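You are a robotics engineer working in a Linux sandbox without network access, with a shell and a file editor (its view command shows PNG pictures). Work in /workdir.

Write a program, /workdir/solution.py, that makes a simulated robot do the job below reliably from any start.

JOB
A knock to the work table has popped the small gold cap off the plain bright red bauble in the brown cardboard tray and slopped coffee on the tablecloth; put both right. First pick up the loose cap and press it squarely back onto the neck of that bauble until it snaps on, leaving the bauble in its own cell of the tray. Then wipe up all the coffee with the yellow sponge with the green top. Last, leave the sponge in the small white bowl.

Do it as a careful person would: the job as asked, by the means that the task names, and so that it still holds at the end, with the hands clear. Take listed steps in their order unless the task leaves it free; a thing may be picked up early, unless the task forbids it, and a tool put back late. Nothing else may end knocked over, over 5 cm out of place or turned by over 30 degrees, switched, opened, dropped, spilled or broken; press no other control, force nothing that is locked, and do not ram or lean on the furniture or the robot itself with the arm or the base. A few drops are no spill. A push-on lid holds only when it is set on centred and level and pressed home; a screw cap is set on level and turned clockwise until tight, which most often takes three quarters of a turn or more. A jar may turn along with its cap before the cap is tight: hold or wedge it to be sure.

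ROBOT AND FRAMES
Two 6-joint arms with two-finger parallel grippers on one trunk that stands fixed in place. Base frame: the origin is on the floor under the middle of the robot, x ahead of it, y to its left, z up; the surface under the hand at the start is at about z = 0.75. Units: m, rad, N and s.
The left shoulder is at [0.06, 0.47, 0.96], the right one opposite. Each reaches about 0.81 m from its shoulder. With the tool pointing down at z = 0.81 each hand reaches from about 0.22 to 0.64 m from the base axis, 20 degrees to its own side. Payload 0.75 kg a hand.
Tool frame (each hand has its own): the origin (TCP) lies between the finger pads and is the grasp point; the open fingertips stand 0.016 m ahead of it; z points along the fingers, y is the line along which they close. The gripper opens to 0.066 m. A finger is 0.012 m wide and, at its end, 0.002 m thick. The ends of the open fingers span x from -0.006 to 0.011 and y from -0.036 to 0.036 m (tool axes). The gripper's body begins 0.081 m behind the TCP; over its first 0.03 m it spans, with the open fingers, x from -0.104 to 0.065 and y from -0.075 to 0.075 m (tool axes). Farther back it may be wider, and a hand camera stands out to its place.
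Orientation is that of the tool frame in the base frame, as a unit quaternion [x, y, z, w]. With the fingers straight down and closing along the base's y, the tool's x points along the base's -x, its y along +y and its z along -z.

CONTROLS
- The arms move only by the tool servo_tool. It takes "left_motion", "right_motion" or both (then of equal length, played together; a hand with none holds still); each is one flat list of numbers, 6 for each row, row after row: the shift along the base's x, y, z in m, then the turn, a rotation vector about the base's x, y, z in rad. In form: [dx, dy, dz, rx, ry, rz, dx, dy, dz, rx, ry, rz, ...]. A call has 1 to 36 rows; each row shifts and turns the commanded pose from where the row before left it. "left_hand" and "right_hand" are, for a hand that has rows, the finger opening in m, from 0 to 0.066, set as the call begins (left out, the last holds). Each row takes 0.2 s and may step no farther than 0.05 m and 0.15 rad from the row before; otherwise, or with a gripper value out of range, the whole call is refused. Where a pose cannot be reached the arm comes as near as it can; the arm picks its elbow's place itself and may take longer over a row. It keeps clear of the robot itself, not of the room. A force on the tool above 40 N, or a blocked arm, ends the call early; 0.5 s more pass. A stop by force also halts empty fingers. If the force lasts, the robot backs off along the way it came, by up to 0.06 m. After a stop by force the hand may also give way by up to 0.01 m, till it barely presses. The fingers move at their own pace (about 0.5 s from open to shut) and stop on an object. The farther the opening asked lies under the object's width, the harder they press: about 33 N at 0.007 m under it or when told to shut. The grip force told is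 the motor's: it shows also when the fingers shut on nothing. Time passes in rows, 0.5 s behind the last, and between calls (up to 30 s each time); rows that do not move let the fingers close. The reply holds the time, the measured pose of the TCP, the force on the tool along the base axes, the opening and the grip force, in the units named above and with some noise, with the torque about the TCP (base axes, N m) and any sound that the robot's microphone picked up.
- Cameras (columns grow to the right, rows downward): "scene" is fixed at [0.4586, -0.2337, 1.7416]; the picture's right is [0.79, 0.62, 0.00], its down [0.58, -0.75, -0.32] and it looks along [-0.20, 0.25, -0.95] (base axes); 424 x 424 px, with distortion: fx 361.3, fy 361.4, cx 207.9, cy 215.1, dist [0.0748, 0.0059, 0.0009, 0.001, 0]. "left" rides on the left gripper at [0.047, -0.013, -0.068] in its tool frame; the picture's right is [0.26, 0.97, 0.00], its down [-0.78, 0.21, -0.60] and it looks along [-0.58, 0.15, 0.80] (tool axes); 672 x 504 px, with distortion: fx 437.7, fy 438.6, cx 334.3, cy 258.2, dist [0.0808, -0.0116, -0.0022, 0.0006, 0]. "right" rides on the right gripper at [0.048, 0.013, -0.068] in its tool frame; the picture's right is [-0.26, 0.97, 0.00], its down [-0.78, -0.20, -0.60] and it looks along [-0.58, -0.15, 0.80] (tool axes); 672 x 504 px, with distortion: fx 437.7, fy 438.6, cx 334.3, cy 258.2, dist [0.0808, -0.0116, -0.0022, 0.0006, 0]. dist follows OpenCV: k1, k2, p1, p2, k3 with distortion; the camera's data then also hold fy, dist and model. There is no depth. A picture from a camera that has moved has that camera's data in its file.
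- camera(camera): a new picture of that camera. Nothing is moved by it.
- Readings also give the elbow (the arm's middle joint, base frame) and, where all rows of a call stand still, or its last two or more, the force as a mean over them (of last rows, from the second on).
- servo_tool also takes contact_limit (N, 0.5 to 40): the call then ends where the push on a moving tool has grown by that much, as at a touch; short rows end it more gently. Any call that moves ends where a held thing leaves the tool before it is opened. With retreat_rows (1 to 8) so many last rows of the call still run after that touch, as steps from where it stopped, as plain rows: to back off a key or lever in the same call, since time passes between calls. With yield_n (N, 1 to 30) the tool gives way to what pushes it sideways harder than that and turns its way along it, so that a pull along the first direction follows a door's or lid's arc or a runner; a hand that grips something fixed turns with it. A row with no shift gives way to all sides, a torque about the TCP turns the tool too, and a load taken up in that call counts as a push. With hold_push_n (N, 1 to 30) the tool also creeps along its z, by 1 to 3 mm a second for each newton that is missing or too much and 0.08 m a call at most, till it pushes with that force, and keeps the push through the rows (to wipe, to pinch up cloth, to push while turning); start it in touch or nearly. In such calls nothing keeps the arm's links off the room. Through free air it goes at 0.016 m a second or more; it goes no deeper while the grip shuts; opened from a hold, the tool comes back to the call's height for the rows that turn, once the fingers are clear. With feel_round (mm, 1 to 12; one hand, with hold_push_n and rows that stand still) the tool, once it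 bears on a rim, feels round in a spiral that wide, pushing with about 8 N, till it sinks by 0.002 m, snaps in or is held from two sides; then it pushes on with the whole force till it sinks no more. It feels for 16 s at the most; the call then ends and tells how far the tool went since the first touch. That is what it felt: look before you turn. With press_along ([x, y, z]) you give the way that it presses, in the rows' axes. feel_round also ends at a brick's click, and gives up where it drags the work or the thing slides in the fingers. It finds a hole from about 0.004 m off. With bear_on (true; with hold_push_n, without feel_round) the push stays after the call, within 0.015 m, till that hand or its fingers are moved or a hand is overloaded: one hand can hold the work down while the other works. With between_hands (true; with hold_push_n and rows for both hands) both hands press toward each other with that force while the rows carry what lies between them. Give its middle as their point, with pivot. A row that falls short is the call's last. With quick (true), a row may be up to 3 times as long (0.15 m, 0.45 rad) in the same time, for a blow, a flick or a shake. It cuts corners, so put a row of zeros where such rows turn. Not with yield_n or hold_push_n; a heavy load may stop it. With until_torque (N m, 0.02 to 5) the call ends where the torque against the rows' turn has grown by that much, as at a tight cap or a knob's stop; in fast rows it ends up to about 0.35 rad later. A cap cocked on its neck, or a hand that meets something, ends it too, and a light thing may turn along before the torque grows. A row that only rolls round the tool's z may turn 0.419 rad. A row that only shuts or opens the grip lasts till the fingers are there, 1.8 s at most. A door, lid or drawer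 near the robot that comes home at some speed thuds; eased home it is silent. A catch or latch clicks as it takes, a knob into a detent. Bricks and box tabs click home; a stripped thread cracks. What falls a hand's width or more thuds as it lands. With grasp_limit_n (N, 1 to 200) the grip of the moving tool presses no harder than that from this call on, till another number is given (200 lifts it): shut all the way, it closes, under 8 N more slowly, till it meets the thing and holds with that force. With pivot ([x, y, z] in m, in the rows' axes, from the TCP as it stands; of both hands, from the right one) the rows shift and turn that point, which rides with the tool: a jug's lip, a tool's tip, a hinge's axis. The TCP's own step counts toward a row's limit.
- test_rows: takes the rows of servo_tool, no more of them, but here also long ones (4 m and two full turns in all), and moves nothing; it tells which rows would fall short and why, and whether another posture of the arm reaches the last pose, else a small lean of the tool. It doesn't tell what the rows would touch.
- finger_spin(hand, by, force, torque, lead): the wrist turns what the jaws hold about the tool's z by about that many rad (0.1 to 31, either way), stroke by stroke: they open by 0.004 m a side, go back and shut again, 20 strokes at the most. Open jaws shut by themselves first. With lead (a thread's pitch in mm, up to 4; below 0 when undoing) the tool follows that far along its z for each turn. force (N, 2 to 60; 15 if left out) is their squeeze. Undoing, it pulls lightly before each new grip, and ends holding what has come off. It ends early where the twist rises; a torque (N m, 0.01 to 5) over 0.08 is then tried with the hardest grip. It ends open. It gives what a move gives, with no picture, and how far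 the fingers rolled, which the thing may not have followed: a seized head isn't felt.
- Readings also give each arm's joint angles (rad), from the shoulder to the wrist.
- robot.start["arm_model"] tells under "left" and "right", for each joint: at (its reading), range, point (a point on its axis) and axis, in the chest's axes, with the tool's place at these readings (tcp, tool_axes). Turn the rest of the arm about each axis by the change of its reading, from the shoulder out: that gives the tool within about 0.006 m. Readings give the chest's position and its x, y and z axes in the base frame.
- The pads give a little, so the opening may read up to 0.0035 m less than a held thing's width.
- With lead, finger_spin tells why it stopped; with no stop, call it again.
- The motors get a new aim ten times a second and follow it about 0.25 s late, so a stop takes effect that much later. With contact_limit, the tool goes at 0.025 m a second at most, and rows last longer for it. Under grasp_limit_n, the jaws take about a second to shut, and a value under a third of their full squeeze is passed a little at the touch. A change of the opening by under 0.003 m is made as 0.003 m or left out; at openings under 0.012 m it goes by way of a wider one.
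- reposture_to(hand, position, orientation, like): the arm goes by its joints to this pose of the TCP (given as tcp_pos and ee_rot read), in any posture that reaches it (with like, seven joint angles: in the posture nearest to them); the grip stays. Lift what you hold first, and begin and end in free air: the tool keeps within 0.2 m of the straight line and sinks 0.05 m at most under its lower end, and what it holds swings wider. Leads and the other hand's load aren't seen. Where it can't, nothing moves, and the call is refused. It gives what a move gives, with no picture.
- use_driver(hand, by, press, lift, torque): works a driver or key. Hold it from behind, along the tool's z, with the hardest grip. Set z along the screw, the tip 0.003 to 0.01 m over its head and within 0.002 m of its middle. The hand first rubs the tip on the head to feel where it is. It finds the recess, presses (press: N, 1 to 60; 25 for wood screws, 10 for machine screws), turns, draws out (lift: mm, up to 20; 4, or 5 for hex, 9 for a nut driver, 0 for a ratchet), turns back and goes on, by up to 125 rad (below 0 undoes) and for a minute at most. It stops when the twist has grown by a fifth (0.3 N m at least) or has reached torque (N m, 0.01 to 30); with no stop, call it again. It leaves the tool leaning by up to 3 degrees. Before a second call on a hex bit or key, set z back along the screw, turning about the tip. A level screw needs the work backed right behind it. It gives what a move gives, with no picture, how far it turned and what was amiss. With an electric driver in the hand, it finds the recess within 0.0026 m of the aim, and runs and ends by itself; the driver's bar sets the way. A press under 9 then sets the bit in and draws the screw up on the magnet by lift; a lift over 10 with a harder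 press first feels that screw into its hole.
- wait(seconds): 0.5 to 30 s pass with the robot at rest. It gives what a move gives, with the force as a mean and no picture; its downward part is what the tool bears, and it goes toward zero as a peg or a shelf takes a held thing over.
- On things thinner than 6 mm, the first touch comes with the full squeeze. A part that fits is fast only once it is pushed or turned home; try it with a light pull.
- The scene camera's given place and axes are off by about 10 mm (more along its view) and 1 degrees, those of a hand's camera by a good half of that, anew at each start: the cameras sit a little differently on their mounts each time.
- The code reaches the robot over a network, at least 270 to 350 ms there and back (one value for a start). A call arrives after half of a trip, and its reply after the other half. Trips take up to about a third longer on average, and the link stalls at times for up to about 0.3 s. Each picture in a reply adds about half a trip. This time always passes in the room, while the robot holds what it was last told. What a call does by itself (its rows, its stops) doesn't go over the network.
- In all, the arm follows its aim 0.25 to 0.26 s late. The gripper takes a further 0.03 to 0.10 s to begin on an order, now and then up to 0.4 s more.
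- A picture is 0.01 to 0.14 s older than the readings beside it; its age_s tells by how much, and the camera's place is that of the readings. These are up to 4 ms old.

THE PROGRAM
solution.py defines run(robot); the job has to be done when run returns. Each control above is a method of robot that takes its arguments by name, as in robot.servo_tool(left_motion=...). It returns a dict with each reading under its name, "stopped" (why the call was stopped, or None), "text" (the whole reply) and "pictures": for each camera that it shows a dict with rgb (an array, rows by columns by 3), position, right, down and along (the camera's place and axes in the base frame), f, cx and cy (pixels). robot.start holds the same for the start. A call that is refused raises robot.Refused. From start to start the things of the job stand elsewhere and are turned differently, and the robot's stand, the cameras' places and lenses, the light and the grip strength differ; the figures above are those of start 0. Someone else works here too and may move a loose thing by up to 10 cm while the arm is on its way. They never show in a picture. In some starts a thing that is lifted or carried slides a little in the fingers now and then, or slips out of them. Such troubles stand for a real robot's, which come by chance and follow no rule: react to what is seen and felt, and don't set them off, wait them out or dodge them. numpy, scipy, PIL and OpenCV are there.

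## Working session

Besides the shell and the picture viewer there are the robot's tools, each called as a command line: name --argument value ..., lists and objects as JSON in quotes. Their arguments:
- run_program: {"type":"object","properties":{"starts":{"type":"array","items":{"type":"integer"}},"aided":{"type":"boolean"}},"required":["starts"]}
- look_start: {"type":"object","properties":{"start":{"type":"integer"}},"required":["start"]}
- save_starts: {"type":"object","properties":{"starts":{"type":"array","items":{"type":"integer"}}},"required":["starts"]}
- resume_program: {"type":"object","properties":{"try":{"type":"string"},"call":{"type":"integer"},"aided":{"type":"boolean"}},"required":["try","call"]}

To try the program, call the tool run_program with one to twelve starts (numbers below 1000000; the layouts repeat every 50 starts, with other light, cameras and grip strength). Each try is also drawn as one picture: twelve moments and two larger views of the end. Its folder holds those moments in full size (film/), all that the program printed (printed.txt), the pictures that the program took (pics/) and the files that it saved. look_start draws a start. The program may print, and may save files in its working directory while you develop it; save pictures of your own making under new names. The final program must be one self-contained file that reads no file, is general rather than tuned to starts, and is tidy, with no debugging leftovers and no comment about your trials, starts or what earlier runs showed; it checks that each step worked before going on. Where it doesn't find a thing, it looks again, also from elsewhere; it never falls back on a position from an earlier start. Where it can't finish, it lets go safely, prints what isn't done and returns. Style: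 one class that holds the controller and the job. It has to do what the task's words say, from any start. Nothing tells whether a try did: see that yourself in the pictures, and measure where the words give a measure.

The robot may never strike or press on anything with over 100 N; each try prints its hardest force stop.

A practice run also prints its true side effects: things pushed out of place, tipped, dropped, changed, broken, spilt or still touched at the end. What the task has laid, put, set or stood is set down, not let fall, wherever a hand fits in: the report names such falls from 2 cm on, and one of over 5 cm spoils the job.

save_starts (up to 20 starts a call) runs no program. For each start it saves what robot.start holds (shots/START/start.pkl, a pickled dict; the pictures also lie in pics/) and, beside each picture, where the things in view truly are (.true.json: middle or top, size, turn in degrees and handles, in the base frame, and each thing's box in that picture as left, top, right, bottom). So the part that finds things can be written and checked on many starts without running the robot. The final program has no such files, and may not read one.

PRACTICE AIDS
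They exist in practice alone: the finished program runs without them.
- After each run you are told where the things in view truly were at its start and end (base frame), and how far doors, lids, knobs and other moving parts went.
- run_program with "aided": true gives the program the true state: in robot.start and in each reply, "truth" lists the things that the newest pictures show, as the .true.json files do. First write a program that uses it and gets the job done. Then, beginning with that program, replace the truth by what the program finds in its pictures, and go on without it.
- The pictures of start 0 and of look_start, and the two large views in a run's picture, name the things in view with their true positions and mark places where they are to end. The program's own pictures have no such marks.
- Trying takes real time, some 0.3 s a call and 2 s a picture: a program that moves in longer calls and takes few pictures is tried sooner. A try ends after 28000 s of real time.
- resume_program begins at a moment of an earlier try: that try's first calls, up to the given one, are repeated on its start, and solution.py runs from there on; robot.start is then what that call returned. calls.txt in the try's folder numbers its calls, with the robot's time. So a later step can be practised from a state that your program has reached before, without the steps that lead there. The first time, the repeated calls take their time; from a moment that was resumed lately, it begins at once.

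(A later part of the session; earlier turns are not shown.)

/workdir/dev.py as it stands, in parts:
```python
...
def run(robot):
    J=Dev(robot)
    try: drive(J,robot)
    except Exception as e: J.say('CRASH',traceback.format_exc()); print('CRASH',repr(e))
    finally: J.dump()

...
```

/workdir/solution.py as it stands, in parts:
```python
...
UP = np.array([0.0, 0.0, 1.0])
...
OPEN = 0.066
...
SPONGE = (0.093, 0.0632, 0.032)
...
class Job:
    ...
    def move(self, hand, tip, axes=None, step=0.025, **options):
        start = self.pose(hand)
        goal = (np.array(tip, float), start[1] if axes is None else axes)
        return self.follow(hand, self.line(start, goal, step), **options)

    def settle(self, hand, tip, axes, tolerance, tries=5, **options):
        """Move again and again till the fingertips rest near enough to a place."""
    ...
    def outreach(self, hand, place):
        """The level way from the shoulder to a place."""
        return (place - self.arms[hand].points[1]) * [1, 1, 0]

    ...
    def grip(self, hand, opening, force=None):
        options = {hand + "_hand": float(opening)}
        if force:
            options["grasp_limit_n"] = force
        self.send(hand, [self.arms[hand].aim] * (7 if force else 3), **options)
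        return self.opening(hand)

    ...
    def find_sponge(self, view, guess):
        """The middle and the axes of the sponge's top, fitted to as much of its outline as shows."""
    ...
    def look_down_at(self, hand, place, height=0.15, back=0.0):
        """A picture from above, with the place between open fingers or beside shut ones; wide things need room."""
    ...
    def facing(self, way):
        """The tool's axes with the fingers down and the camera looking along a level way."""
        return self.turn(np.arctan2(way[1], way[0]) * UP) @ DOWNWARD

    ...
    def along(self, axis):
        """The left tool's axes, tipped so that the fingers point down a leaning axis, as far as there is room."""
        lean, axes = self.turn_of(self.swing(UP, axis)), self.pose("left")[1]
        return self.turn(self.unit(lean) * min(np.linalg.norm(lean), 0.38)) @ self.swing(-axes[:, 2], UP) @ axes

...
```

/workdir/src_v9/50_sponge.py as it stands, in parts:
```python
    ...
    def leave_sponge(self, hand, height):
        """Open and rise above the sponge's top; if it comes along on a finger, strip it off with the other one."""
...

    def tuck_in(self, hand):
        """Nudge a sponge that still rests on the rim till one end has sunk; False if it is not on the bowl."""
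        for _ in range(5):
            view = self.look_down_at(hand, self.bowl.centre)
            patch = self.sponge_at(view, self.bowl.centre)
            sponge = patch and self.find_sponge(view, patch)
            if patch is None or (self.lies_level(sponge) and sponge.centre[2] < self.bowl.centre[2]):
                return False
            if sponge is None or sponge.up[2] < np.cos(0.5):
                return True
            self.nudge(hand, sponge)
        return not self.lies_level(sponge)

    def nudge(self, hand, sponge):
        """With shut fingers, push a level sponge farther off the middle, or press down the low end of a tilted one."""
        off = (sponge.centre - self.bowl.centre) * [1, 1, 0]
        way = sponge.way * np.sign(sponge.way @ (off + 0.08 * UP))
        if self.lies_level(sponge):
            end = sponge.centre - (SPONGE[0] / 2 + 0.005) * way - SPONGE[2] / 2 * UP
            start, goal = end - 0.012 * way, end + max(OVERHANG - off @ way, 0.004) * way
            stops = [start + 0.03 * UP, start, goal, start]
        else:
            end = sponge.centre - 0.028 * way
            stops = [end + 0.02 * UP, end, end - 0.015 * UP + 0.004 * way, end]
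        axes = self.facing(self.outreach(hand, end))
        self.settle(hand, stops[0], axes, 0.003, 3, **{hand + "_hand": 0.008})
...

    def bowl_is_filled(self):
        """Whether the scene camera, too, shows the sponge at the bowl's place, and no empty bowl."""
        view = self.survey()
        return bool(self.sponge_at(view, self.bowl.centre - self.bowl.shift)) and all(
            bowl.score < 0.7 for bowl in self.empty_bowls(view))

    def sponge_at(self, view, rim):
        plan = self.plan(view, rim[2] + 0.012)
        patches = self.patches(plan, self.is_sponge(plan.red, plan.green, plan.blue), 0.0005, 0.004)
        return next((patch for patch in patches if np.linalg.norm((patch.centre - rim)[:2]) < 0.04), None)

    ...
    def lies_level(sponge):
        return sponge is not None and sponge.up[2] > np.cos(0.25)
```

```bash
cd /workdir && grep -l -i "nudge" runs/*/printed.txt | head; cat src/38_seek.py src/34_sponge_fit.py
```

```text
    # ------------------------------------------------------------ searching

    def clearance(self, plan, free):
        """How far each place on a plan is from all that is not free."""
        return cv2.distanceTransform(np.uint8(np.pad(free, 1)), cv2.DIST_L2, 5)[1:-1, 1:-1] * plan.step

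    def survey(self):
        """A picture from the scene camera with both arms out of its way; it also renews the map of the table."""
        for hand in self.arms:
            self.stand_aside(hand)
        view = self.look("scene")
        if not any(arm.laden for arm in self.arms.values()):
            self.table = self.plan(view, TABLE_Z)
            for bowl in self.spot_bowl(view)[:1]:
                self.table.cloth &= np.linalg.norm((self.table.points - bowl.centre)[..., :2], axis=-1) > BOWL_RADIUS
        return view

    def bare_spot(self, hand, near, room):
        """A near place on the cloth that is in easy reach and has that much room around it, or almost."""
        places, bare = self.table.points + self.shift * [1, 1, 0], self.table.cloth
        if self.bowl:
            bare = bare & (self.gaps(places, self.bowl.centre) > BOWL_RADIUS)
        reach = np.linalg.norm(self.outreach(hand, places), axis=-1)
        clear = self.clearance(self.table, bare) * ((reach > LEAST_REACH[hand]) & (reach < 0.52))
        cost = self.gaps(places, near) + 15 * np.maximum(room - clear, 0)
        return places.reshape(-1, 3)[cost.argmin()]

    def way_round(self, start, goal):
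        """The corner of a short way that keeps above the bare cloth for as long as it can."""
        table = self.table
        bare = self.clearance(table, table.cloth) > 0.025
        corners, cost = table.points[bare][::7], 0
        for end in (start, goal):
            cells = (np.linspace(corners, end, 40) - table.points[0, 0]) / table.step
            cost += self.gaps(corners, end) * (5 - 4 * self.sample(bare * 1.0, cells[..., 1::-1]).mean(0))
        return np.r_[corners[cost.argmin(), :2], TRAVEL_Z]

    def stand_aside(self, hand):
        """Take a hand to its own side; a laden one stays low above bare cloth."""
        side = np.sign(self.arms[hand].points[1, 1])
        place, axes = np.array([0.25, 0.5 * side, 1.03]), DOWNWARD
        if self.arms[hand].laden:
            place = np.r_[self.bare_spot(hand, [0.25, 0.5 * side, TABLE_Z], 0.08)[:2], TRAVEL_Z]
        if np.linalg.norm(self.pose(hand)[0] - place) > 0.03:
            self.travel(hand, place, axes)

    def set_down(self, hand, near):
        """Put what a hand holds on the bare cloth; gives the place."""
        room, hold = (0.065, 0.001) if hand == "left" else (0.08, SPONGE_HOLD + 0.008)
        place = self.bare_spot(hand, near, room)
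        self.travel(hand, place + (hold + 0.02) * UP)
        self.move(hand, place + (hold + 0.006) * UP, DOWNWARD)
        self.dip(hand, NOWHERE, TABLE_Z + hold - 0.003, rest=False)
        if hand == "left":
            self.press(hand, NOWHERE)
            self.let_go(hand, 0.035)
        else:
            self.leave_sponge(hand, TABLE_Z + SPONGE[2])
        self.move(hand, place + 0.06 * UP, step=0.012)
        return place

    def look_down_at(self, hand, place, height=0.15, back=0.0):
        """A picture from above, with the place between open fingers or beside shut ones; wide things need room."""
        outward = self.unit(self.outreach(hand, place)) if hand == "right" else AHEAD
        tip = np.r_[place[:2], TABLE_Z + height] - (0.01 + 0.1 * height + back) * outward
        if self.arms[hand].laden:
            tip += 0.02 * outward - 0.075 * np.cross(UP, outward)
        self.travel(hand, self.within(hand, tip, 0.62 - 0.4 * height), self.facing(outward))
        view = self.look(hand)
        self.learn_mount(hand, view)
        self.learn_lean(hand, view)
        return view

    def facing(self, way):
        """The tool's axes with the fingers down and the camera looking along a level way."""
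        return self.turn(np.arctan2(way[1], way[0]) * UP) @ DOWNWARD

    def guesses(self, hand, spot):
        """Where a thing seems to be: by the scene camera, twice, and then by the hand's own from several places."""
        for _ in range(2):
            yield from spot(self.survey())[:2]
        for x, y in OUTLOOKS:
            place = np.array([x, y * np.sign(self.arms[hand].points[1, 1]), TABLE_Z])
            yield from spot(self.look_down_at(hand, place, 0.22))[:1]

    def locate(self, hand, spot, name, guess=None, back=0.0):
        """Bring a hand above a thing; gives the picture from there and the thing's patch in it."""
        known = [] if guess is None else [guess]
        places = chain(known, (patch.centre for patch in self.guesses(hand, spot)))
        for place, height in zip(places, cycle((0.15, 0.16, 0.2, 0.18))):
            for _ in range(3):
                view = self.look_down_at(hand, place, height, back)
                near = [patch for patch in spot(view) if np.linalg.norm((patch.centre - place)[:2]) < 0.15]
                if not near:
                    break
                if np.linalg.norm((near[0].centre - place)[:2]) < 0.03:
                    return view, near[0]
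                place = near[0].centre
        raise RuntimeError(f"the {name} was not found")

    def find_sponge(self, view, guess):
        """The middle and the axes of the sponge's top, fitted to as much of its outline as shows."""
        hidden = self.finger_mask(view)
        spot = self.pixels(view, guess.centre)
        parts = self.blobs(self.is_top(*self.colours(view, 1.2)) & ~hidden, 1500, 7)
        if not parts:
            return None
        top = np.zeros(hidden.shape, np.uint8)
        top[tuple(min(parts, key=lambda part: np.linalg.norm(part - spot, axis=1).min()).astype(int).T[::-1])] = 1
        outline = max(cv2.findContours(top, cv2.RETR_EXTERNAL, cv2.CHAIN_APPROX_NONE)[0], key=len)[::3, 0] * 1.0
        clear = self.sample(gaussian_filter(hidden * 1.0, 3), outline) < 0.01
        rays = self.rays(view, outline)[clear & self.in_picture(view, outline, 4)]
        level = self.facing(guess.way) @ DOWNWARD

        def misfit(change):
            centre, axes = guess.centre + change[:3], self.turn(change[3:]) @ level
            points = view.eye + rays * ((centre - view.eye) @ axes[:, 2] / (rays @ axes[:, 2]))[:, None]
            beyond = np.abs((points - centre) @ axes)[:, :2] - np.array(SPONGE[:2]) / 2 + SPONGE_CORNER
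            gap = np.linalg.norm(np.maximum(beyond, 0), axis=1) + np.minimum(beyond.max(1), 0) - SPONGE_CORNER
            return np.r_[gap / 0.0003, change[3:5] / 0.2]

        if len(rays) < 60:
            return None
        fits = []
        for tilt in (0, -0.6, 0.6):
            fit = SimpleNamespace(x=np.r_[NOWHERE, tilt * level[:, 1]])
            for loss in ("soft_l1", "cauchy"):
                fit = least_squares(misfit, fit.x, loss=loss, x_scale=[0.001] * 3 + [0.02] * 3)
            centre, axes = guess.centre + fit.x[:3], self.turn(fit.x[3:]) @ level
            faces_camera = (view.eye - centre) @ axes[:, 2] > 0.02
            if faces_camera and np.linalg.norm(fit.x[:3]) < 0.07 and np.mean(np.abs(fit.fun) < 3) > 0.6:
                fits.append(SimpleNamespace(centre=centre, way=axes[:, 0], up=axes[:, 2], cost=fit.cost))
        return min(fits, key=lambda fit: fit.cost, default=None)

    def dents(self, view, top):
        """How deeply each finger bends the outline of the sponge's top, on the tool's -y and +y side."""
        along, across = np.arange(-0.030, 0.0301, 0.002), np.arange(0.018, 0.044, 0.0002)
        spine = top + along[:, None, None] * view.tool[:, 0]
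        sponge = self.is_top(*self.colours(view, 1.2)) * 1.0
        depths = np.full(2, np.inf)
        for finger, side in enumerate((-1, 1)):
            spots = self.pixels(view, spine + side * across[:, None] * view.tool[:, 1])
            edge = np.cumsum(self.sample(sponge, spots) - 0.5, axis=1).argmax(1)
            outline = np.c_[along, across[edge]][self.in_picture(view, spots[np.arange(len(along)), edge], 3)]
            if len(outline) > 15:
                line = np.interp(outline[:, 0], *np.median([outline[:5], outline[-5:]], axis=1).T)
                depths[finger] = np.sort((line - outline[:, 1])[5:-5])[-3]
        return depths

    def find_rim(self, view, guess):
        """The middle of the thin bright ring that the bowl's rim makes, seen from close by."""
        grey = gaussian_filter(view.rgb[..., 1] * 1.0, 1.5)
        ridge = np.clip(grey - gaussian_filter(grey, 5), -4, 4) * ~self.finger_mask(view)
        places = guess + (np.indices((37, 37, 15)).reshape(3, -1).T - [18, 18, 7]) * [0.001, 0.001, 0.002]
        spots = self.pixels(view, places[:, None] + self.ring(NOWHERE, UP, BOWL_RADIUS - 0.0008, 90))
        scores = np.mean(self.sample(ridge, spots) * self.in_picture(view, spots), axis=1)
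        return SimpleNamespace(centre=places[scores.argmax()], score=scores.max())

    def rim_beneath(self, view, centre):
        """Whether the short arc of the rim that shows beside a held sponge lies where it is expected."""
        red, green, blue = self.colours(view, 1.2)
        hidden = self.finger_mask(view) | (gaussian_filter(self.is_top(red, green, blue) * 1.0, 2) > 0.02)
        spots = np.array([self.pixels(view, self.ring(centre, UP, BOWL_RADIUS + gap, 180)) for gap in (-0.004, 0.004)])
        shows = np.all(self.in_picture(view, spots) & (self.sample(hidden * 1.0, spots) == 0), axis=0)
        inside, outside = self.sample(green, spots)[:, shows]
        return np.sum((inside > 0.25) & (outside > 1.1 * inside)) > 0.85 * max(shows.sum(), 8)
```

```bash
cd /workdir && for f in $(grep -l "> nudge" runs/*/log.txt); do echo "== $f"; grep -n -E "nudge|tuck_in|find_sponge|bowl_is_filled|put_sponge" $f | tail -12 | cut -c1-220; done; cat src/15_arm.py
```

```text
== runs/047_start226/log.txt
2:t248 > tuck_in (right)
6:t252 find_sponge {centre=[ 451.4 -370.3  826.9] way=[969.4 245.  -14.1] up=[ 13.4   4.9 999.9]}
7:t252 > nudge (right {centre=[ 451.4 -370.3  826.9] way=[969.4 245.  -14.1] up=[ 13.4   4.9 999.9]})
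17:t273 find_sponge {centre=[ 461.2 -370.1  812. ] way=[607.7  51.2 792.5] up=[-790.3  -59.6  609.8]}
18:t273 tuck_in True
== runs/048_start225/log.txt
2:t468 > tuck_in (right)
6:t471 find_sponge {centre=[ 483.6 -321.4  819.7] way=[899.7 307.7 309.5] up=[-294.6  -95.   950.9]}
7:t471 > nudge (right {centre=[ 483.6 -321.4  819.7] way=[899.7 307.7 309.5] up=[-294.6  -95.   950.9]})
17:t490 find_sponge {centre=[ 482. -321.  811.] way=[722.8 282.9 630.5] up=[-597.7 -202.3  775.8]}
18:t490 tuck_in True
    # ------------------------------------------------------------- the arms

    def reading(self, hand):
        return (np.array(self.now[hand + "_tcp_pos"], float),
                Rotation.from_quat(self.now[hand + "_ee_rot"]).as_matrix())

    def pose(self, hand):
        """The fingertips' middle and the tool's axes, with the lean that the camera has shown."""
        position, axes = self.reading(hand)
        axes = self.arms[hand].fix @ axes
        return position + axes @ TIP, axes

    def opening(self, hand):
        return self.now[hand + "_grip_width"]

    def forward(self, arm, angles):
        rotation, shift, hinges, points = np.eye(3), np.zeros(3), [], []
        for hinge, point, angle in zip(arm.hinges, arm.points, angles - arm.zero):
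            hinge, point = rotation @ hinge, rotation @ point + shift
            step = self.turn(hinge * angle)
            rotation, shift = step @ rotation, step @ (shift - point) + point
            hinges.append(hinge)
            points.append(point)
        position = rotation @ arm.tcp + shift
        jacobian = np.vstack([np.cross(hinges, position - np.array(points)).T, np.array(hinges).T])
        return position, rotation @ arm.tool, jacobian

    def inverse(self, arm, position, axes, angles):
        for _ in range(12):
            here, facing, jacobian = self.forward(arm, angles)
            error = np.r_[position - here, self.turn_of(axes @ facing.T)]
            if np.abs(error).max() < 1e-6:
                break
            step = np.linalg.solve(jacobian.T @ jacobian + 1e-6 * np.eye(6), jacobian.T @ error)
            angles = angles + np.clip(step, -0.3, 0.3)
        return angles

    def joints(self, hand):
        coarse = np.array(self.now[hand + "_joint angles"], float)[JOINTS]
        return self.inverse(self.arms[hand], *self.reading(hand), coarse)

    def send(self, hand, aims, **options):
        """Play a list of commanded poses; False if the robot ended the call early."""
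        arm = self.arms[hand]
        rows = []
        for position, axes in aims:
            step = np.r_[position - arm.aim[0], self.turn_of(axes @ arm.aim[1].T)]
            parts = 1 + int(max(np.linalg.norm(step[:3]) / 0.049, np.linalg.norm(step[3:]) / 0.148))
            rows += [step / parts] * parts
            arm.aim = (position, axes)
        for first in range(0, len(rows), 36):
            motion = [float(value) for value in np.ravel(rows[first:first + 36])]
            self.now.update(self.robot.servo_tool(**{hand + "_motion": motion}, **options))
            self.snapped |= "snap" in self.now["text"].partition("heard:")[2]
            if self.now["stopped"]:
                self.lose_aim(hand)
                return False
        return True

    def lose_aim(self, hand):
        """After a stop the commanded pose is known only to lie near the tool, so the offsets are learnt anew."""
        arm = self.arms[hand]
        arm.aim, arm.lag[:, 0] = self.reading(hand), 0
        arm.doubt[:, 0, 0] += 0.012 ** 2

    def steer(self, hand, path, learn=True, rest=True, **options):
        """Lead the joints along a path, each command ahead of its joint by that joint's friction."""
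        arm = self.arms[hand]
        first = before = self.joints(hand)
        lead, aims = np.zeros(6), []
        for angles in path:
            lead, before = np.clip(lead + (angles - before) / 0.0007, -1, 1), angles
            aims.append(self.forward(arm, angles + arm.lag[:, 0] + lead * arm.lag[:, 1])[:2])
        if rest:
            aims += [aims[-1]] * 3 + [self.forward(arm, path[-1] + arm.lag[:, 0])[:2]]
        if not self.send(hand, aims, **options):
            return False
        travel = np.abs(path[-1] - first).max()
        arm.doubt += np.diag([0.0002 + 0.03 * travel, 0.0001 + 0.002 * travel]) ** 2
        for joint, miss in enumerate(path[-1] - self.joints(hand)):
            if learn and rest and abs(lead[joint]) > 0.9 and abs(miss) < 0.1:
                sense, doubt = np.array([1.0, lead[joint]]), arm.doubt[joint]
                gain = doubt @ sense / (sense @ doubt @ sense + (0.0018 + 0.01 * travel) ** 2)
                arm.lag[joint] += gain * miss
                doubt -= np.outer(gain, sense @ doubt)
        arm.lag = np.c_[np.clip(arm.lag[:, 0], -0.08, 0.08), np.clip(arm.lag[:, 1], 0.3 * PLAY, 1.8 * PLAY)]
        return True

    def follow(self, hand, poses, **options):
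        """Lead the fingertips through poses, as near to them as the elbow stays bent."""
        arm, path = self.arms[hand], [self.joints(hand)]
        for tip, axes in poses:
            position, facing = tip - axes @ TIP, arm.fix.T @ axes
            wrist = position - WRIST * facing[:, 2] - arm.points[1]
            position -= self.unit(wrist) * max(np.linalg.norm(wrist) - STRETCH, 0)
            path.append(self.inverse(arm, position, facing, path[-1]))
        return self.steer(hand, path[1:], **options)

    def line(self, start, goal, step):
        """Poses along a straight way that begins and ends gently."""
        shift, turn = goal[0] - start[0], self.turn_of(goal[1] @ start[1].T)
        count = 2 + int(max(np.linalg.norm(shift) / step, np.linalg.norm(turn) / 0.09))
        shares = (1 - np.cos(np.pi * np.arange(1, count + 1) / count)) / 2
        return [(start[0] + share * shift, self.turn(share * turn) @ start[1]) for share in shares]

    def move(self, hand, tip, axes=None, step=0.025, **options):
        start = self.pose(hand)
        goal = (np.array(tip, float), start[1] if axes is None else axes)
        return self.follow(hand, self.line(start, goal, step), **options)

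    def settle(self, hand, tip, axes, tolerance, tries=5, **options):
        """Move again and again till the fingertips rest near enough to a place."""
        for _ in range(tries):
            if not self.move(hand, tip, axes, **options):
                return False
            if np.linalg.norm(self.pose(hand)[0] - tip) < tolerance:
                break
        return True

    def travel(self, hand, tip, axes=DOWNWARD, **options):
        """Go up, across above everything on the table, and down.

        A load that only shifts doesn't end the way, nor a stop up high with a straight elbow, where friction reads big.
        """
        goal = (np.array(tip, float), axes)
        for _ in range(4):
            stops = [self.pose(hand), goal]
            if np.linalg.norm((goal[0] - stops[0][0])[:2]) > 0.02:
                stops[1:1] = [(np.r_[place[:2], TRAVEL_Z], facing) for place, facing in stops if place[2] < TRAVEL_Z]
            poses = [pose for leg in zip(stops, stops[1:]) for pose in self.line(*leg, 0.025)]
            if self.follow(hand, poses, **options):
                return
            stretched = self.joints(hand)[2] < 0.8 and self.pose(hand)[0][2] > TRAVEL_Z
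            if not stretched and "left the tool" not in self.now["stopped"]:
                break
        raise RuntimeError("the arm was stopped on its way")

    def point(self, hand, offset):
        """The place of a point that rides with the fingertips, and how each joint moves it."""
        arm = self.arms[hand]
        position, axes, jacobian = self.forward(arm, self.joints(hand))
        lever = arm.fix @ axes @ (TIP + offset)
        return position + lever, jacobian[:3] + np.cross(jacobian[3:].T, lever).T

    def dip(self, hand, offset, height, learn=False, **options):
        """Raise or lower a point by the shoulder alone, so that friction holds the other joints still."""
        angles = self.joints(hand)
        place, jacobian = self.point(hand, offset)
        change = np.eye(6)[1] * (height - place[2]) / jacobian[2, 1]
        return self.steer(hand, [angles + share * change for share in (0.25, 0.5, 0.75, 1)], learn=learn, **options)

    def touch(self, hand, offset, height):
        """Lower a point till it bears with a few newtons on what lies at that height."""
        lever = self.point(hand, offset)[1][2, 1]
        self.dip(hand, offset, height - np.clip(6.0 * lever ** 2 / STIFFNESS[1], 0.004, 0.006), rest=False)

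    def press(self, hand, force):
        """Push against a force: each joint is asked for as much more as its share of that force bends it."""
        arm = self.arms[hand]
        bend = -force @ self.point(hand, NOWHERE)[1] / STIFFNESS
        bend[1] += arm.lag[1, 1] if force.any() else 0
        goal = self.forward(arm, self.joints(hand) + arm.lag[:, 0] + bend)[:2]
        return self.send(hand, self.line(arm.aim, goal, 1.0))

    def outreach(self, hand, place):
        """The level way from the shoulder to a place."""
        return (place - self.arms[hand].points[1]) * [1, 1, 0]

    def within(self, hand, place, reach):
        way = self.outreach(hand, place)
        return place - self.unit(way) * max(np.linalg.norm(way) - reach, 0)

    def grip(self, hand, opening, force=None):
        options = {hand + "_hand": float(opening)}
        if force:
            options["grasp_limit_n"] = force
        self.send(hand, [self.arms[hand].aim] * (7 if force else 3), **options)
        return self.opening(hand)

    def let_go(self, hand, opening=OPEN):
        self.grip(hand, opening)
        self.arms[hand].laden = False

    def look(self, camera):
        return self.placed(self.robot.camera(camera=camera)["pictures"][camera], camera)

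    def placed(self, picture, camera):
        """A picture with the best known place of its camera."""
        view = self.as_view(picture)
        if camera in self.arms:
            axes, eye = self.arms[camera].given_mount
            view.read_tool = view.axes @ axes.T
            view.tcp = view.eye - view.read_tool @ eye
            view.opening = self.opening(camera)
            self.relocate(view, camera)
        return view

    def relocate(self, view, hand):
        arm = self.arms[hand]
        view.tool = arm.fix @ view.read_tool
        view.axes = view.tool @ arm.mount[0]
        view.eye = view.tcp + view.tool @ arm.mount[1]
```

```bash
cd /workdir && python - <<'E'
p='src/50_sponge.py'; s=open(p).read()
a=s.index('    def tuck_in(self, hand):'); b=s.index('    def bowl_is_filled(self):')
new='''    def tuck_in(self, hand):
        """Whether one end of the sponge has sunk into the bowl; one that has only begun to tip is helped along."""
        for _ in range(5):
            view = self.look_down_at(hand, self.bowl.centre)
            patch = self.sponge_at(view, self.bowl.centre)
            sponge = patch and self.find_sponge(view, patch)
            if patch is None or self.lies_level(sponge):
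                return False
            if sponge is None or sponge.up[2] < np.cos(0.5):
                break
            self.nudge(hand, sponge)
        return True

    def nudge(self, hand, sponge):
        """With shut fingers, press down the low end of a tilted sponge."""
        off = (sponge.centre - self.bowl.centre) * [1, 1, 0]
        way = sponge.way * np.sign(sponge.way @ (off + 0.08 * UP))
        end = sponge.centre - 0.028 * way
        axes = self.facing(self.outreach(hand, end))
        self.settle(hand, end + 0.02 * UP, axes, 0.003, 3, **{hand + "_hand": 0.008})
        for stop in (end, end - 0.015 * UP + 0.004 * way, end, end + 0.02 * UP):
            self.move(hand, stop, axes, 0.005)
        self.grip(hand, OPEN)

'''
open(p,'w').write(s[:a]+new+s[b:])
E
cat > devx_level.py <<'E'

def drive(J,robot):
    x=robot.start['pictures']['left']['position'][0]
    offs=[(0,0),(0,.015),(0,-.015),(.008,.01),(-.008,-.01),(-.008,.012),(.008,-.012)]
    off=offs[int(x*1e4)%len(offs)]; print('first put level, offset',off)
    put=J.put_sponge; n=[0]
    def put2(hand,seat,axes):
        n[0]+=1
        if n[0]>1: return put(hand,seat,axes)
        s=seat-off[0]*axes[:,0]+off[1]*axes[:,1]
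        J.settle(hand,s+.014*UP,axes,.002,3); J.move(hand,s,axes,.005); J.leave_sponge(hand,J.bowl.centre[2]+SPONGE[2])
    J.put_sponge=put2
    tuck=J.tuck_in
    def tuck2(h):
        r=tuck(h); print('tuck_in',r); return r
    J.tuck_in=tuck2
    nud=J.nudge
    def nud2(h,s): print('nudge, tilt %.0f'%np.degrees(np.arccos(s.up[2]))); nud(h,s)
    J.nudge=nud2
    J.cap_bauble=lambda: None; J.wipe_up=lambda: None
    J.run(); print('puts',n[0])
E
cat devbase.py devall.py devx_level.py > dev.py && ./build.sh dev.py && python -m py_compile solution.py
```

```text
(no output)
```

run_program --starts '[430,431,432,434,436,438,439,440]'

```text
start 430: the program ran to its end; ended at 221 s after 112 calls; force stops 0; side effects: sponge was laid on the spill, not wiped over it; picture: runs/122_start430/film.png
truly, at the start (base frame, m): plain bauble middle [0.374, 0.278, 0.786], turned -90.0 degrees; sponge middle [0.263, -0.237, 0.766]; weighing bowl middle [0.459, -0.277, 0.774], turned -24.0 degrees; bauble cap middle [0.374, 0.134, 0.823], turned -90.0 degrees; bauble cap middle [0.374, 0.062, 0.823], turned -90.0 degrees; bauble cap middle [0.374, 0.206, 0.823], turned -90.0 degrees; plain bauble middle [0.374, 0.134, 0.786], turned -90.0 degrees; bauble cap middle [0.446, 0.134, 0.823], turned -90.0 degrees; plain bauble middle [0.374, 0.062, 0.786], turned -90.0 degrees; plain bauble middle [0.374, 0.206, 0.786], turned -90.0 degrees; bauble cap middle [0.446, 0.206, 0.823], turned -90.0 degrees; kitchen scale tare button middle [0.539, -0.155, 0.769], slid to -0.0 (shut 0.0, open 0.002); plain bauble middle [0.446, 0.134, 0.786], turned -90.0 degrees; bauble cap middle [0.446, 0.278, 0.823], turned -90.0 degrees; plain bauble middle [0.446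, 0.206, 0.786], turned -90.0 degrees; bauble tray middle [0.41, 0.17, 0.764], turned -90.0 degrees
truly, at the end (base frame, m): plain bauble middle [0.374, 0.278, 0.786], turned -90.0 degrees; sponge middle [0.471, -0.271, 0.8]; weighing bowl middle [0.459, -0.277, 0.774], turned -24.0 degrees; bauble cap middle [0.446, 0.278, 0.823], turned -90.0 degrees; bauble cap middle [0.374, 0.206, 0.823], turned -90.0 degrees; plain bauble middle [0.446, 0.278, 0.786], turned -90.0 degrees; rubber stamp middle [0.54, -0.39, 0.789], turned -90.0 degrees; plain bauble middle [0.374, 0.206, 0.786], turned -90.0 degrees; gift card middle [0.545, -0.51, 0.75], turned -90.0 degrees; bauble cap middle [0.446, 0.206, 0.823], turned -90.0 degrees; plain bauble middle [0.446, 0.206, 0.786], turned -90.0 degrees
truly, parts that move: kitchen scale tare button slides from 0 (shut) to 2 (open) mm: -0 at the start, -0 to -0 on the way, -0 at the end; cash box lid turns from 0 (shut) to 105 (open) degrees: -0 at the start, -0 to -0 on the way, -0 at the end
first put level, offset (-0.008, 0.012)
tuck_in False
tuck_in True
Done: cap on, coffee wiped up, sponge in the bowl.
puts 2

start 431: the program ran to its end; ended at 158 s after 78 calls; force stops 0; side effects: sponge was laid on the spill, not wiped over it; picture: runs/122_start431/film.png
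truly, at the start (base frame, m): plain bauble middle [0.374, 0.278, 0.786], turned -90.0 degrees; sponge middle [0.297, -0.286, 0.766]; weighing bowl middle [0.456, -0.283, 0.774], turned -7.0 degrees; bauble cap middle [0.374, 0.134, 0.823], turned -90.0 degrees; bauble cap middle [0.374, 0.062, 0.823], turned -90.0 degrees; bauble cap middle [0.374, 0.206, 0.823], turned -90.0 degrees; bauble cap middle [0.29, 0.02, 0.759], turned -90.0 degrees; plain bauble middle [0.374, 0.062, 0.786], turned -90.0 degrees; plain bauble middle [0.374, 0.134, 0.786], turned -90.0 degrees; bauble cap middle [0.446, 0.134, 0.823], turned -90.0 degrees; bauble cap middle [0.446, 0.206, 0.823], turned -90.0 degrees; plain bauble middle [0.374, 0.206, 0.786], turned -90.0 degrees; kitchen scale tare button middle [0.539, -0.155, 0.769], slid to -0.0 (shut 0.0, open 0.002); plain bauble middle [0.446, 0.134, 0.786], turned -90.0 degrees; bauble cap middle [0.446, 0.278, 0.823], turned -90.0 degrees; bauble tray middle [0.41, 0.17, 0.764], turned -90.0 degrees
truly, at the end (base frame, m): plain bauble middle [0.374, 0.278, 0.786], turned -90.0 degrees; sponge middle [0.445, -0.287, 0.802]; weighing bowl middle [0.456, -0.283, 0.774], turned -7.0 degrees; bauble cap middle [0.446, 0.278, 0.823], turned -90.0 degrees; bauble cap middle [0.374, 0.206, 0.823], turned -90.0 degrees; plain bauble middle [0.446, 0.278, 0.786], turned -90.0 degrees; rubber stamp middle [0.54, -0.39, 0.789], turned -90.0 degrees; plain bauble middle [0.374, 0.206, 0.786], turned -90.0 degrees; bauble cap middle [0.446, 0.206, 0.823], turned -90.0 degrees; gift card middle [0.545, -0.51, 0.75], turned -90.0 degrees; white print blank middle [0.545, 0.46, 0.751], turned -90.0 degrees; cash box key middle [0.52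, -0.723, 0.79], turned to 0.0 degrees (shut 0.0, open 90.0); plain bauble middle [0.446, 0.206, 0.786], turned -90.0 degrees; engraver switch middle [0.634, 0.287, 0.95], slid to 0.0 (shut 0.0, open 0.014); bauble cap middle [0.374, 0.134, 0.823], turned -90.0 degrees
truly, parts that move: kitchen scale tare button slides from 0 (shut) to 2 (open) mm: -0 at the start, -0 to -0 on the way, -0 at the end; engraver switch slides from 0 (shut) to 14 (open) mm: 0 at the start, 0 to 0 on the way, 0 at the end; turntable switch slides from 0 (shut) to 14 (open) mm: 0 at the start, 0 to 0 on the way, 0 at the end; cash box key turns from 0 (shut) to 90 (open) degrees: 0 at the start, 0 to 0 on the way, 0 at the end
first put level, offset (-0.008, -0.01)
tuck_in True
Done: cap on, coffee wiped up, sponge in the bowl.
puts 1

start 432: the program ran to its end; ended at 226 s after 114 calls; force stops 0; side effects: sponge was laid on the spill, not wiped over it; picture: runs/122_start432/film.png
truly, at the start (base frame, m): plain bauble middle [0.374, 0.278, 0.786], turned -90.0 degrees; sponge middle [0.273, -0.125, 0.766]; weighing bowl middle [0.442, -0.259, 0.774], turned 3.0 degrees; bauble cap middle [0.374, 0.134, 0.823], turned -90.0 degrees; bauble cap middle [0.374, 0.206, 0.823], turned -90.0 degrees; bauble cap middle [0.374, 0.062, 0.823], turned -90.0 degrees; bauble cap middle [0.446, 0.134, 0.823], turned -90.0 degrees; bauble cap middle [0.446, 0.206, 0.823], turned -90.0 degrees; plain bauble middle [0.374, 0.134, 0.786], turned -90.0 degrees; plain bauble middle [0.374, 0.206, 0.786], turned -90.0 degrees; plain bauble middle [0.374, 0.062, 0.786], turned -90.0 degrees; plain bauble middle [0.446, 0.134, 0.786], turned -90.0 degrees; bauble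 cap middle [0.446, 0.278, 0.823], turned -90.0 degrees; plain bauble middle [0.446, 0.206, 0.786], turned -90.0 degrees; bauble tray middle [0.41, 0.17, 0.764], turned -90.0 degrees; bauble cap middle [0.29, 0.02, 0.759], turned -90.0 degrees
truly, at the end (base frame, m): plain bauble middle [0.374, 0.278, 0.786], turned -90.0 degrees; sponge middle [0.453, -0.251, 0.801]; weighing bowl middle [0.442, -0.259, 0.774], turned 3.0 degrees; bauble cap middle [0.446, 0.278, 0.823], turned -90.0 degrees; bauble cap middle [0.374, 0.206, 0.823], turned -90.0 degrees; plain bauble middle [0.446, 0.278, 0.786], turned -90.0 degrees; rubber stamp middle [0.54, -0.39, 0.789], turned -90.0 degrees; plain bauble middle [0.374, 0.206, 0.786], turned -90.0 degrees; gift card middle [0.545, -0.51, 0.75], turned -90.0 degrees; bauble cap middle [0.446, 0.206, 0.823], turned -90.0 degrees; white print blank middle [0.545, 0.46, 0.751], turned -90.0 degrees; cash box key middle [0.52, -0.723, 0.79], turned to 0.0 degrees (shut 0.0, open 90.0); plain bauble middle [0.446, 0.206, 0.786], turned -90.0 degrees; engraver switch middle [0.634, 0.287, 0.95], slid to 0.0 (shut 0.0, open 0.014); bauble cap middle [0.374, 0.134, 0.823], turned -90.0 degrees
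truly, parts that move: kitchen scale tare button slides from 0 (shut) to 2 (open) mm: -0 at the start, -0 to -0 on the way, -0 at the end; turntable switch slides from 0 (shut) to 14 (open) mm: 0 at the start, 0 to 0 on the way, 0 at the end; engraver switch slides from 0 (shut) to 14 (open) mm: 0 at the start, 0 to 0 on the way, 0 at the end; cash box lid turns from 0 (shut) to 105 (open) degrees: -0 at the start, -0 to -0 on the way, -0 at the end; cash box key turns from 0 (shut) to 90 (open) degrees: 0 at the start, 0 to 0 on the way, 0 at the end
first put level, offset (0, -0.015)
tuck_in False
tuck_in True
Done: cap on, coffee wiped up, sponge in the bowl.
puts 2

start 434: the program ran to its end; ended at 210 s after 106 calls; force stops 0; side effects: sponge was laid on the spill, not wiped over it; picture: runs/122_start434/film.png
truly, at the start (base frame, m): plain bauble middle [0.374, 0.278, 0.786], turned -90.0 degrees; sponge middle [0.284, -0.365, 0.766]; weighing bowl middle [0.459, -0.317, 0.774], turned -86.0 degrees; bauble cap middle [0.374, 0.134, 0.823], turned -90.0 degrees; bauble cap middle [0.374, 0.206, 0.823], turned -90.0 degrees; bauble cap middle [0.374, 0.062, 0.823], turned -90.0 degrees; bauble cap middle [0.446, 0.134, 0.823], turned -90.0 degrees; bauble cap middle [0.446, 0.206, 0.823], turned -90.0 degrees; plain bauble middle [0.374, 0.134, 0.786], turned -90.0 degrees; plain bauble middle [0.374, 0.206, 0.786], turned -90.0 degrees; plain bauble middle [0.374, 0.062, 0.786], turned -90.0 degrees; plain bauble middle [0.446, 0.134, 0.786], turned -90.0 degrees; kitchen scale tare button middle [0.539, -0.155, 0.769], slid to -0.0 (shut 0.0, open 0.002); bauble cap middle [0.446, 0.278, 0.823], turned -90.0 degrees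; plain bauble middle [0.446, 0.206, 0.786], turned -90.0 degrees; bauble tray middle [0.41, 0.17, 0.764], turned -90.0 degrees
truly, at the end (base frame, m): plain bauble middle [0.374, 0.278, 0.786], turned -90.0 degrees; sponge middle [0.471, -0.309, 0.8]; weighing bowl middle [0.459, -0.317, 0.774], turned -86.0 degrees; bauble cap middle [0.446, 0.278, 0.823], turned -90.0 degrees; bauble cap middle [0.374, 0.206, 0.823], turned -90.0 degrees; plain bauble middle [0.446, 0.278, 0.786], turned -90.0 degrees; rubber stamp middle [0.54, -0.39, 0.789], turned -90.0 degrees; plain bauble middle [0.374, 0.206, 0.786], turned -90.0 degrees; gift card middle [0.545, -0.51, 0.75], turned -90.0 degrees; white print blank middle [0.545, 0.46, 0.751], turned -90.0 degrees; bauble cap middle [0.446, 0.206, 0.823], turned -90.0 degrees; cash box key middle [0.52, -0.723, 0.79], turned to 0.0 degrees (shut 0.0, open 90.0); plain bauble middle [0.446, 0.206, 0.786], turned -90.0 degrees; engraver switch middle [0.634, 0.287, 0.95], slid to 0.0 (shut 0.0, open 0.014)
truly, parts that move: kitchen scale tare button slides from 0 (shut) to 2 (open) mm: -0 at the start, -0 to -0 on the way, -0 at the end; cash box key turns from 0 (shut) to 90 (open) degrees: 0 at the start, 0 to 0 on the way, 0 at the end; cash box lid turns from 0 (shut) to 105 (open) degrees: -0 at the start, -0 to -0 on the way, -0 at the end; engraver switch slides from 0 (shut) to 14 (open) mm: 0 at the start, 0 to 0 on the way, 0 at the end
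first put level, offset (0, -0.015)
tuck_in False
tuck_in True
Done: cap on, coffee wiped up, sponge in the bowl.
puts 2

start 436: the program ran to its end; ended at 217 s after 106 calls; force stops 0; side effects: sponge was laid on the spill, not wiped over it; picture: runs/122_start436/film.png
truly, at the start (base frame, m): plain bauble middle [0.324, 0.278, 0.786], turned -90.0 degrees; sponge middle [0.254, -0.352, 0.766]; weighing bowl middle [0.393, -0.268, 0.774], turned -142.0 degrees; bauble cap middle [0.324, 0.134, 0.823], turned -90.0 degrees; bauble cap middle [0.396, 0.134, 0.823], turned -90.0 degrees; bauble cap middle [0.324, 0.206, 0.823], turned -90.0 degrees; bauble cap middle [0.324, 0.062, 0.823], turned -90.0 degrees; bauble cap middle [0.396, 0.206, 0.823], turned -90.0 degrees; plain bauble middle [0.324, 0.134, 0.786], turned -90.0 degrees; plain bauble middle [0.396, 0.134, 0.786], turned -90.0 degrees; plain bauble middle [0.324, 0.206, 0.786], turned -90.0 degrees; plain bauble middle [0.324, 0.062, 0.786], turned -90.0 degrees; bauble cap middle [0.396, 0.278, 0.823], turned -90.0 degrees; plain bauble middle [0.396, 0.206, 0.786], turned -90.0 degrees; bauble tray middle [0.36, 0.17, 0.764], turned -90.0 degrees; kitchen scale tare button middle [0.489, -0.155, 0.769], slid to -0.0 (shut 0.0, open 0.002)
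truly, at the end (base frame, m): plain bauble middle [0.324, 0.278, 0.786], turned -90.0 degrees; sponge middle [0.407, -0.261, 0.8]; weighing bowl middle [0.393, -0.268, 0.774], turned -142.0 degrees; bauble cap middle [0.396, 0.278, 0.823], turned -90.0 degrees; heat press switch middle [0.484, 0.577, 0.771], slid to 0.0 (shut 0.0, open 0.014); rubber stamp middle [0.49, -0.39, 0.789], turned -90.0 degrees; plain bauble middle [0.396, 0.278, 0.786], turned -90.0 degrees; bauble cap middle [0.324, 0.206, 0.823], turned -90.0 degrees; gift card middle [0.495, -0.51, 0.75], turned -90.0 degrees; white print blank middle [0.495, 0.46, 0.751], turned -90.0 degrees; bauble cap middle [0.396, 0.206, 0.823], turned -90.0 degrees; plain bauble middle [0.324, 0.206, 0.786], turned -90.0 degrees; engraver switch middle [0.584, 0.287, 0.95], slid to 0.0 (shut 0.0, open 0.014); start key middle [0.63, 0.34, 0.987], slid to -0.0 (shut 0.0, open 0.002); plain bauble middle [0.396, 0.206, 0.786], turned -90.0 degrees; cash box lid middle [0.55, -0.725, 0.826], turned to -0.0 degrees (shut 0.0, open 105.0)
truly, parts that move: kitchen scale tare button slides from 0 (shut) to 2 (open) mm: -0 at the start, -0 to -0 on the way, -0 at the end; heat press switch slides from 0 (shut) to 14 (open) mm: 0 at the start, 0 to 0 on the way, 0 at the end; cash box key turns from 0 (shut) to 90 (open) degrees: 0 at the start, 0 to 0 on the way, 0 at the end; engraver switch slides from 0 (shut) to 14 (open) mm: 0 at the start, 0 to 0 on the way, 0 at the end; start key slides from 0 (shut) to 2 (open) mm: -0 at the start, -0 to -0 on the way, -0 at the end; cash box lid turns from 0 (shut) to 105 (open) degrees: -0 at the start, -0 to -0 on the way, -0 at the end
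first put level, offset (0.008, -0.012)
tuck_in False
tuck_in True
Done: cap on, coffee wiped up, sponge in the bowl.
puts 2

start 438: the program ran to its end; ended at 224 s after 115 calls; force stops 0; side effects: sponge was laid on the spill, not wiped over it; picture: runs/122_start438/film.png
truly, at the start (base frame, m): plain bauble middle [0.374, 0.278, 0.786], turned -90.0 degrees; sponge middle [0.3, -0.349, 0.766]; weighing bowl middle [0.442, -0.301, 0.774], turned 99.0 degrees; bauble cap middle [0.374, 0.062, 0.823], turned -90.0 degrees; bauble cap middle [0.374, 0.134, 0.823], turned -90.0 degrees; bauble cap middle [0.446, 0.134, 0.823], turned -90.0 degrees; plain bauble middle [0.374, 0.062, 0.786], turned -90.0 degrees; bauble cap middle [0.374, 0.206, 0.823], turned -90.0 degrees; plain bauble middle [0.374, 0.134, 0.786], turned -90.0 degrees; bauble cap middle [0.446, 0.206, 0.823], turned -90.0 degrees; plain bauble middle [0.446, 0.134, 0.786], turned -90.0 degrees; plain bauble middle [0.374, 0.206, 0.786], turned -90.0 degrees; bauble cap middle [0.29, 0.02, 0.759], turned -90.0 degrees; bauble tray middle [0.41, 0.17, 0.764], turned -90.0 degrees; plain bauble middle [0.446, 0.206, 0.786], turned -90.0 degrees; bauble cap middle [0.446, 0.278, 0.823], turned -90.0 degrees
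truly, at the end (base frame, m): plain bauble middle [0.374, 0.278, 0.786], turned -90.0 degrees; sponge middle [0.455, -0.297, 0.8]; weighing bowl middle [0.442, -0.301, 0.774], turned 99.0 degrees; bauble cap middle [0.446, 0.278, 0.823], turned -90.0 degrees; bauble cap middle [0.374, 0.206, 0.823], turned -90.0 degrees; plain bauble middle [0.446, 0.278, 0.786], turned -90.0 degrees; rubber stamp middle [0.54, -0.39, 0.789], turned -90.0 degrees; gift card middle [0.545, -0.51, 0.75], turned -90.0 degrees; plain bauble middle [0.374, 0.206, 0.786], turned -90.0 degrees; white print blank middle [0.545, 0.46, 0.751], turned -90.0 degrees; bauble cap middle [0.446, 0.206, 0.823], turned -90.0 degrees; cash box key middle [0.52, -0.723, 0.79], turned to 0.0 degrees (shut 0.0, open 90.0); plain bauble middle [0.446, 0.206, 0.786], turned -90.0 degrees
truly, parts that move: kitchen scale tare button slides from 0 (shut) to 2 (open) mm: -0 at the start, -0 to -0 on the way, -0 at the end; turntable switch slides from 0 (shut) to 14 (open) mm: 0 at the start, 0 to 0 on the way, 0 at the end; cash box key turns from 0 (shut) to 90 (open) degrees: 0 at the start, 0 to 0 on the way, 0 at the end
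first put level, offset (0, 0.015)
tuck_in False
tuck_in True
Done: cap on, coffee wiped up, sponge in the bowl.
puts 2

start 439: the program ran to its end; ended at 196 s after 99 calls; force stops 0; side effects: sponge was laid on the spill, not wiped over it; picture: runs/122_start439/film.png
truly, at the start (base frame, m): plain bauble middle [0.374, 0.278, 0.786], turned -90.0 degrees; sponge middle [0.277, -0.375, 0.766]; weighing bowl middle [0.437, -0.38, 0.774], turned -128.0 degrees; bauble cap middle [0.374, 0.062, 0.823], turned -90.0 degrees; bauble cap middle [0.374, 0.134, 0.823], turned -90.0 degrees; bauble cap middle [0.374, 0.206, 0.823], turned -90.0 degrees; plain bauble middle [0.374, 0.062, 0.786], turned -90.0 degrees; plain bauble middle [0.374, 0.134, 0.786], turned -90.0 degrees; bauble cap middle [0.446, 0.134, 0.823], turned -90.0 degrees; bauble cap middle [0.29, 0.02, 0.759], turned -90.0 degrees; plain bauble middle [0.374, 0.206, 0.786], turned -90.0 degrees; bauble cap middle [0.446, 0.206, 0.823], turned -90.0 degrees; plain bauble middle [0.446, 0.134, 0.786], turned -90.0 degrees; bauble tray middle [0.41, 0.17, 0.764], turned -90.0 degrees; plain bauble middle [0.446, 0.206, 0.786], turned -90.0 degrees; bauble cap middle [0.446, 0.278, 0.823], turned -90.0 degrees
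truly, at the end (base frame, m): plain bauble middle [0.374, 0.278, 0.786], turned -90.0 degrees; sponge middle [0.433, -0.335, 0.8]; weighing bowl middle [0.421, -0.341, 0.774], turned -127.0 degrees; bauble cap middle [0.446, 0.278, 0.823], turned -90.0 degrees; bauble cap middle [0.374, 0.206, 0.823], turned -90.0 degrees; plain bauble middle [0.446, 0.278, 0.786], turned -90.0 degrees; heat press switch middle [0.534, 0.577, 0.771], slid to 0.0 (shut 0.0, open 0.014); rubber stamp middle [0.54, -0.39, 0.789], turned -90.0 degrees; gift card middle [0.545, -0.51, 0.75], turned -90.0 degrees; plain bauble middle [0.374, 0.206, 0.786], turned -90.0 degrees; white print blank middle [0.545, 0.46, 0.751], turned -90.0 degrees; bauble cap middle [0.446, 0.206, 0.823], turned -90.0 degrees; cash box key middle [0.52, -0.723, 0.79], turned to 0.0 degrees (shut 0.0, open 90.0); plain bauble middle [0.446, 0.206, 0.786], turned -90.0 degrees
truly, parts that move: kitchen scale tare button slides from 0 (shut) to 2 (open) mm: -0 at the start, -0 to -0 on the way, -0 at the end; heat press switch slides from 0 (shut) to 14 (open) mm: 0 at the start, 0 to 0 on the way, 0 at the end; cash box key turns from 0 (shut) to 90 (open) degrees: 0 at the start, 0 to 0 on the way, 0 at the end; engraver switch slides from 0 (shut) to 14 (open) mm: 0 at the start, 0 to 0 on the way, 0 at the end; cash box lid turns from 0 (shut) to 105 (open) degrees: -0 at the start, -0 to -0 on the way, -0 at the end
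first put level, offset (0, 0)
tuck_in False
tuck_in True
Done: cap on, coffee wiped up, sponge in the bowl.
puts 2

start 440: the program ran to its end; ended at 230 s after 113 calls; force stops 0; side effects: sponge was laid on the spill, not wiped over it; picture: runs/122_start440/film.png
truly, at the start (base frame, m): plain bauble middle [0.324, 0.328, 0.786], turned -90.0 degrees; sponge middle [0.329, -0.324, 0.766]; weighing bowl middle [0.367, -0.184, 0.774], turned -122.0 degrees; bauble cap middle [0.396, 0.184, 0.823], turned -90.0 degrees; bauble cap middle [0.324, 0.184, 0.823], turned -90.0 degrees; bauble cap middle [0.396, 0.256, 0.823], turned -90.0 degrees; bauble cap middle [0.324, 0.256, 0.823], turned -90.0 degrees; bauble cap middle [0.324, 0.112, 0.823], turned -90.0 degrees; bauble cap middle [0.396, 0.328, 0.823], turned -90.0 degrees; plain bauble middle [0.396, 0.184, 0.786], turned -90.0 degrees; plain bauble middle [0.324, 0.184, 0.786], turned -90.0 degrees; plain bauble middle [0.396, 0.256, 0.786], turned -90.0 degrees; plain bauble middle [0.324, 0.256, 0.786], turned -90.0 degrees; plain bauble middle [0.324, 0.112, 0.786], turned -90.0 degrees; bauble tray middle [0.36, 0.22, 0.764], turned -90.0 degrees; engraver switch middle [0.584, 0.337, 0.95], slid to 0.0 (shut 0.0, open 0.014)
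truly, at the end (base frame, m): plain bauble middle [0.324, 0.328, 0.786], turned -90.0 degrees; sponge middle [0.374, -0.174, 0.801]; weighing bowl middle [0.364, -0.181, 0.774], turned -124.0 degrees; bauble cap middle [0.396, 0.328, 0.823], turned -90.0 degrees; bauble cap middle [0.324, 0.256, 0.823], turned -90.0 degrees; plain bauble middle [0.396, 0.328, 0.786], turned -90.0 degrees; bauble cap middle [0.396, 0.256, 0.823], turned -90.0 degrees; plain bauble middle [0.324, 0.256, 0.786], turned -90.0 degrees; engraver switch middle [0.584, 0.337, 0.95], slid to 0.0 (shut 0.0, open 0.014); white print blank middle [0.495, 0.51, 0.751], turned -90.0 degrees; heat press switch middle [0.484, 0.627, 0.771], slid to 0.0 (shut 0.0, open 0.014); plain bauble middle [0.396, 0.256, 0.786], turned -90.0 degrees; gift card middle [0.495, -0.46, 0.75], turned -90.0 degrees; rubber stamp middle [0.49, -0.34, 0.789], turned -90.0 degrees; bauble cap middle [0.324, 0.184, 0.823], turned -90.0 degrees; cash box lid middle [0.55, -0.675, 0.826], turned to -0.0 degrees (shut 0.0, open 105.0)
truly, parts that move: engraver switch slides from 0 (shut) to 14 (open) mm: 0 at the start, 0 to 0 on the way, 0 at the end; kitchen scale tare button slides from 0 (shut) to 2 (open) mm: -0 at the start, -0 to -0 on the way, -0 at the end; heat press switch slides from 0 (shut) to 14 (open) mm: 0 at the start, 0 to 0 on the way, 0 at the end; cash box lid turns from 0 (shut) to 105 (open) degrees: -0 at the start, -0 to -0 on the way, -0 at the end
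first put level, offset (0.008, -0.012)
tuck_in False
tuck_in True
Done: cap on, coffee wiped up, sponge in the bowl.
puts 2
```

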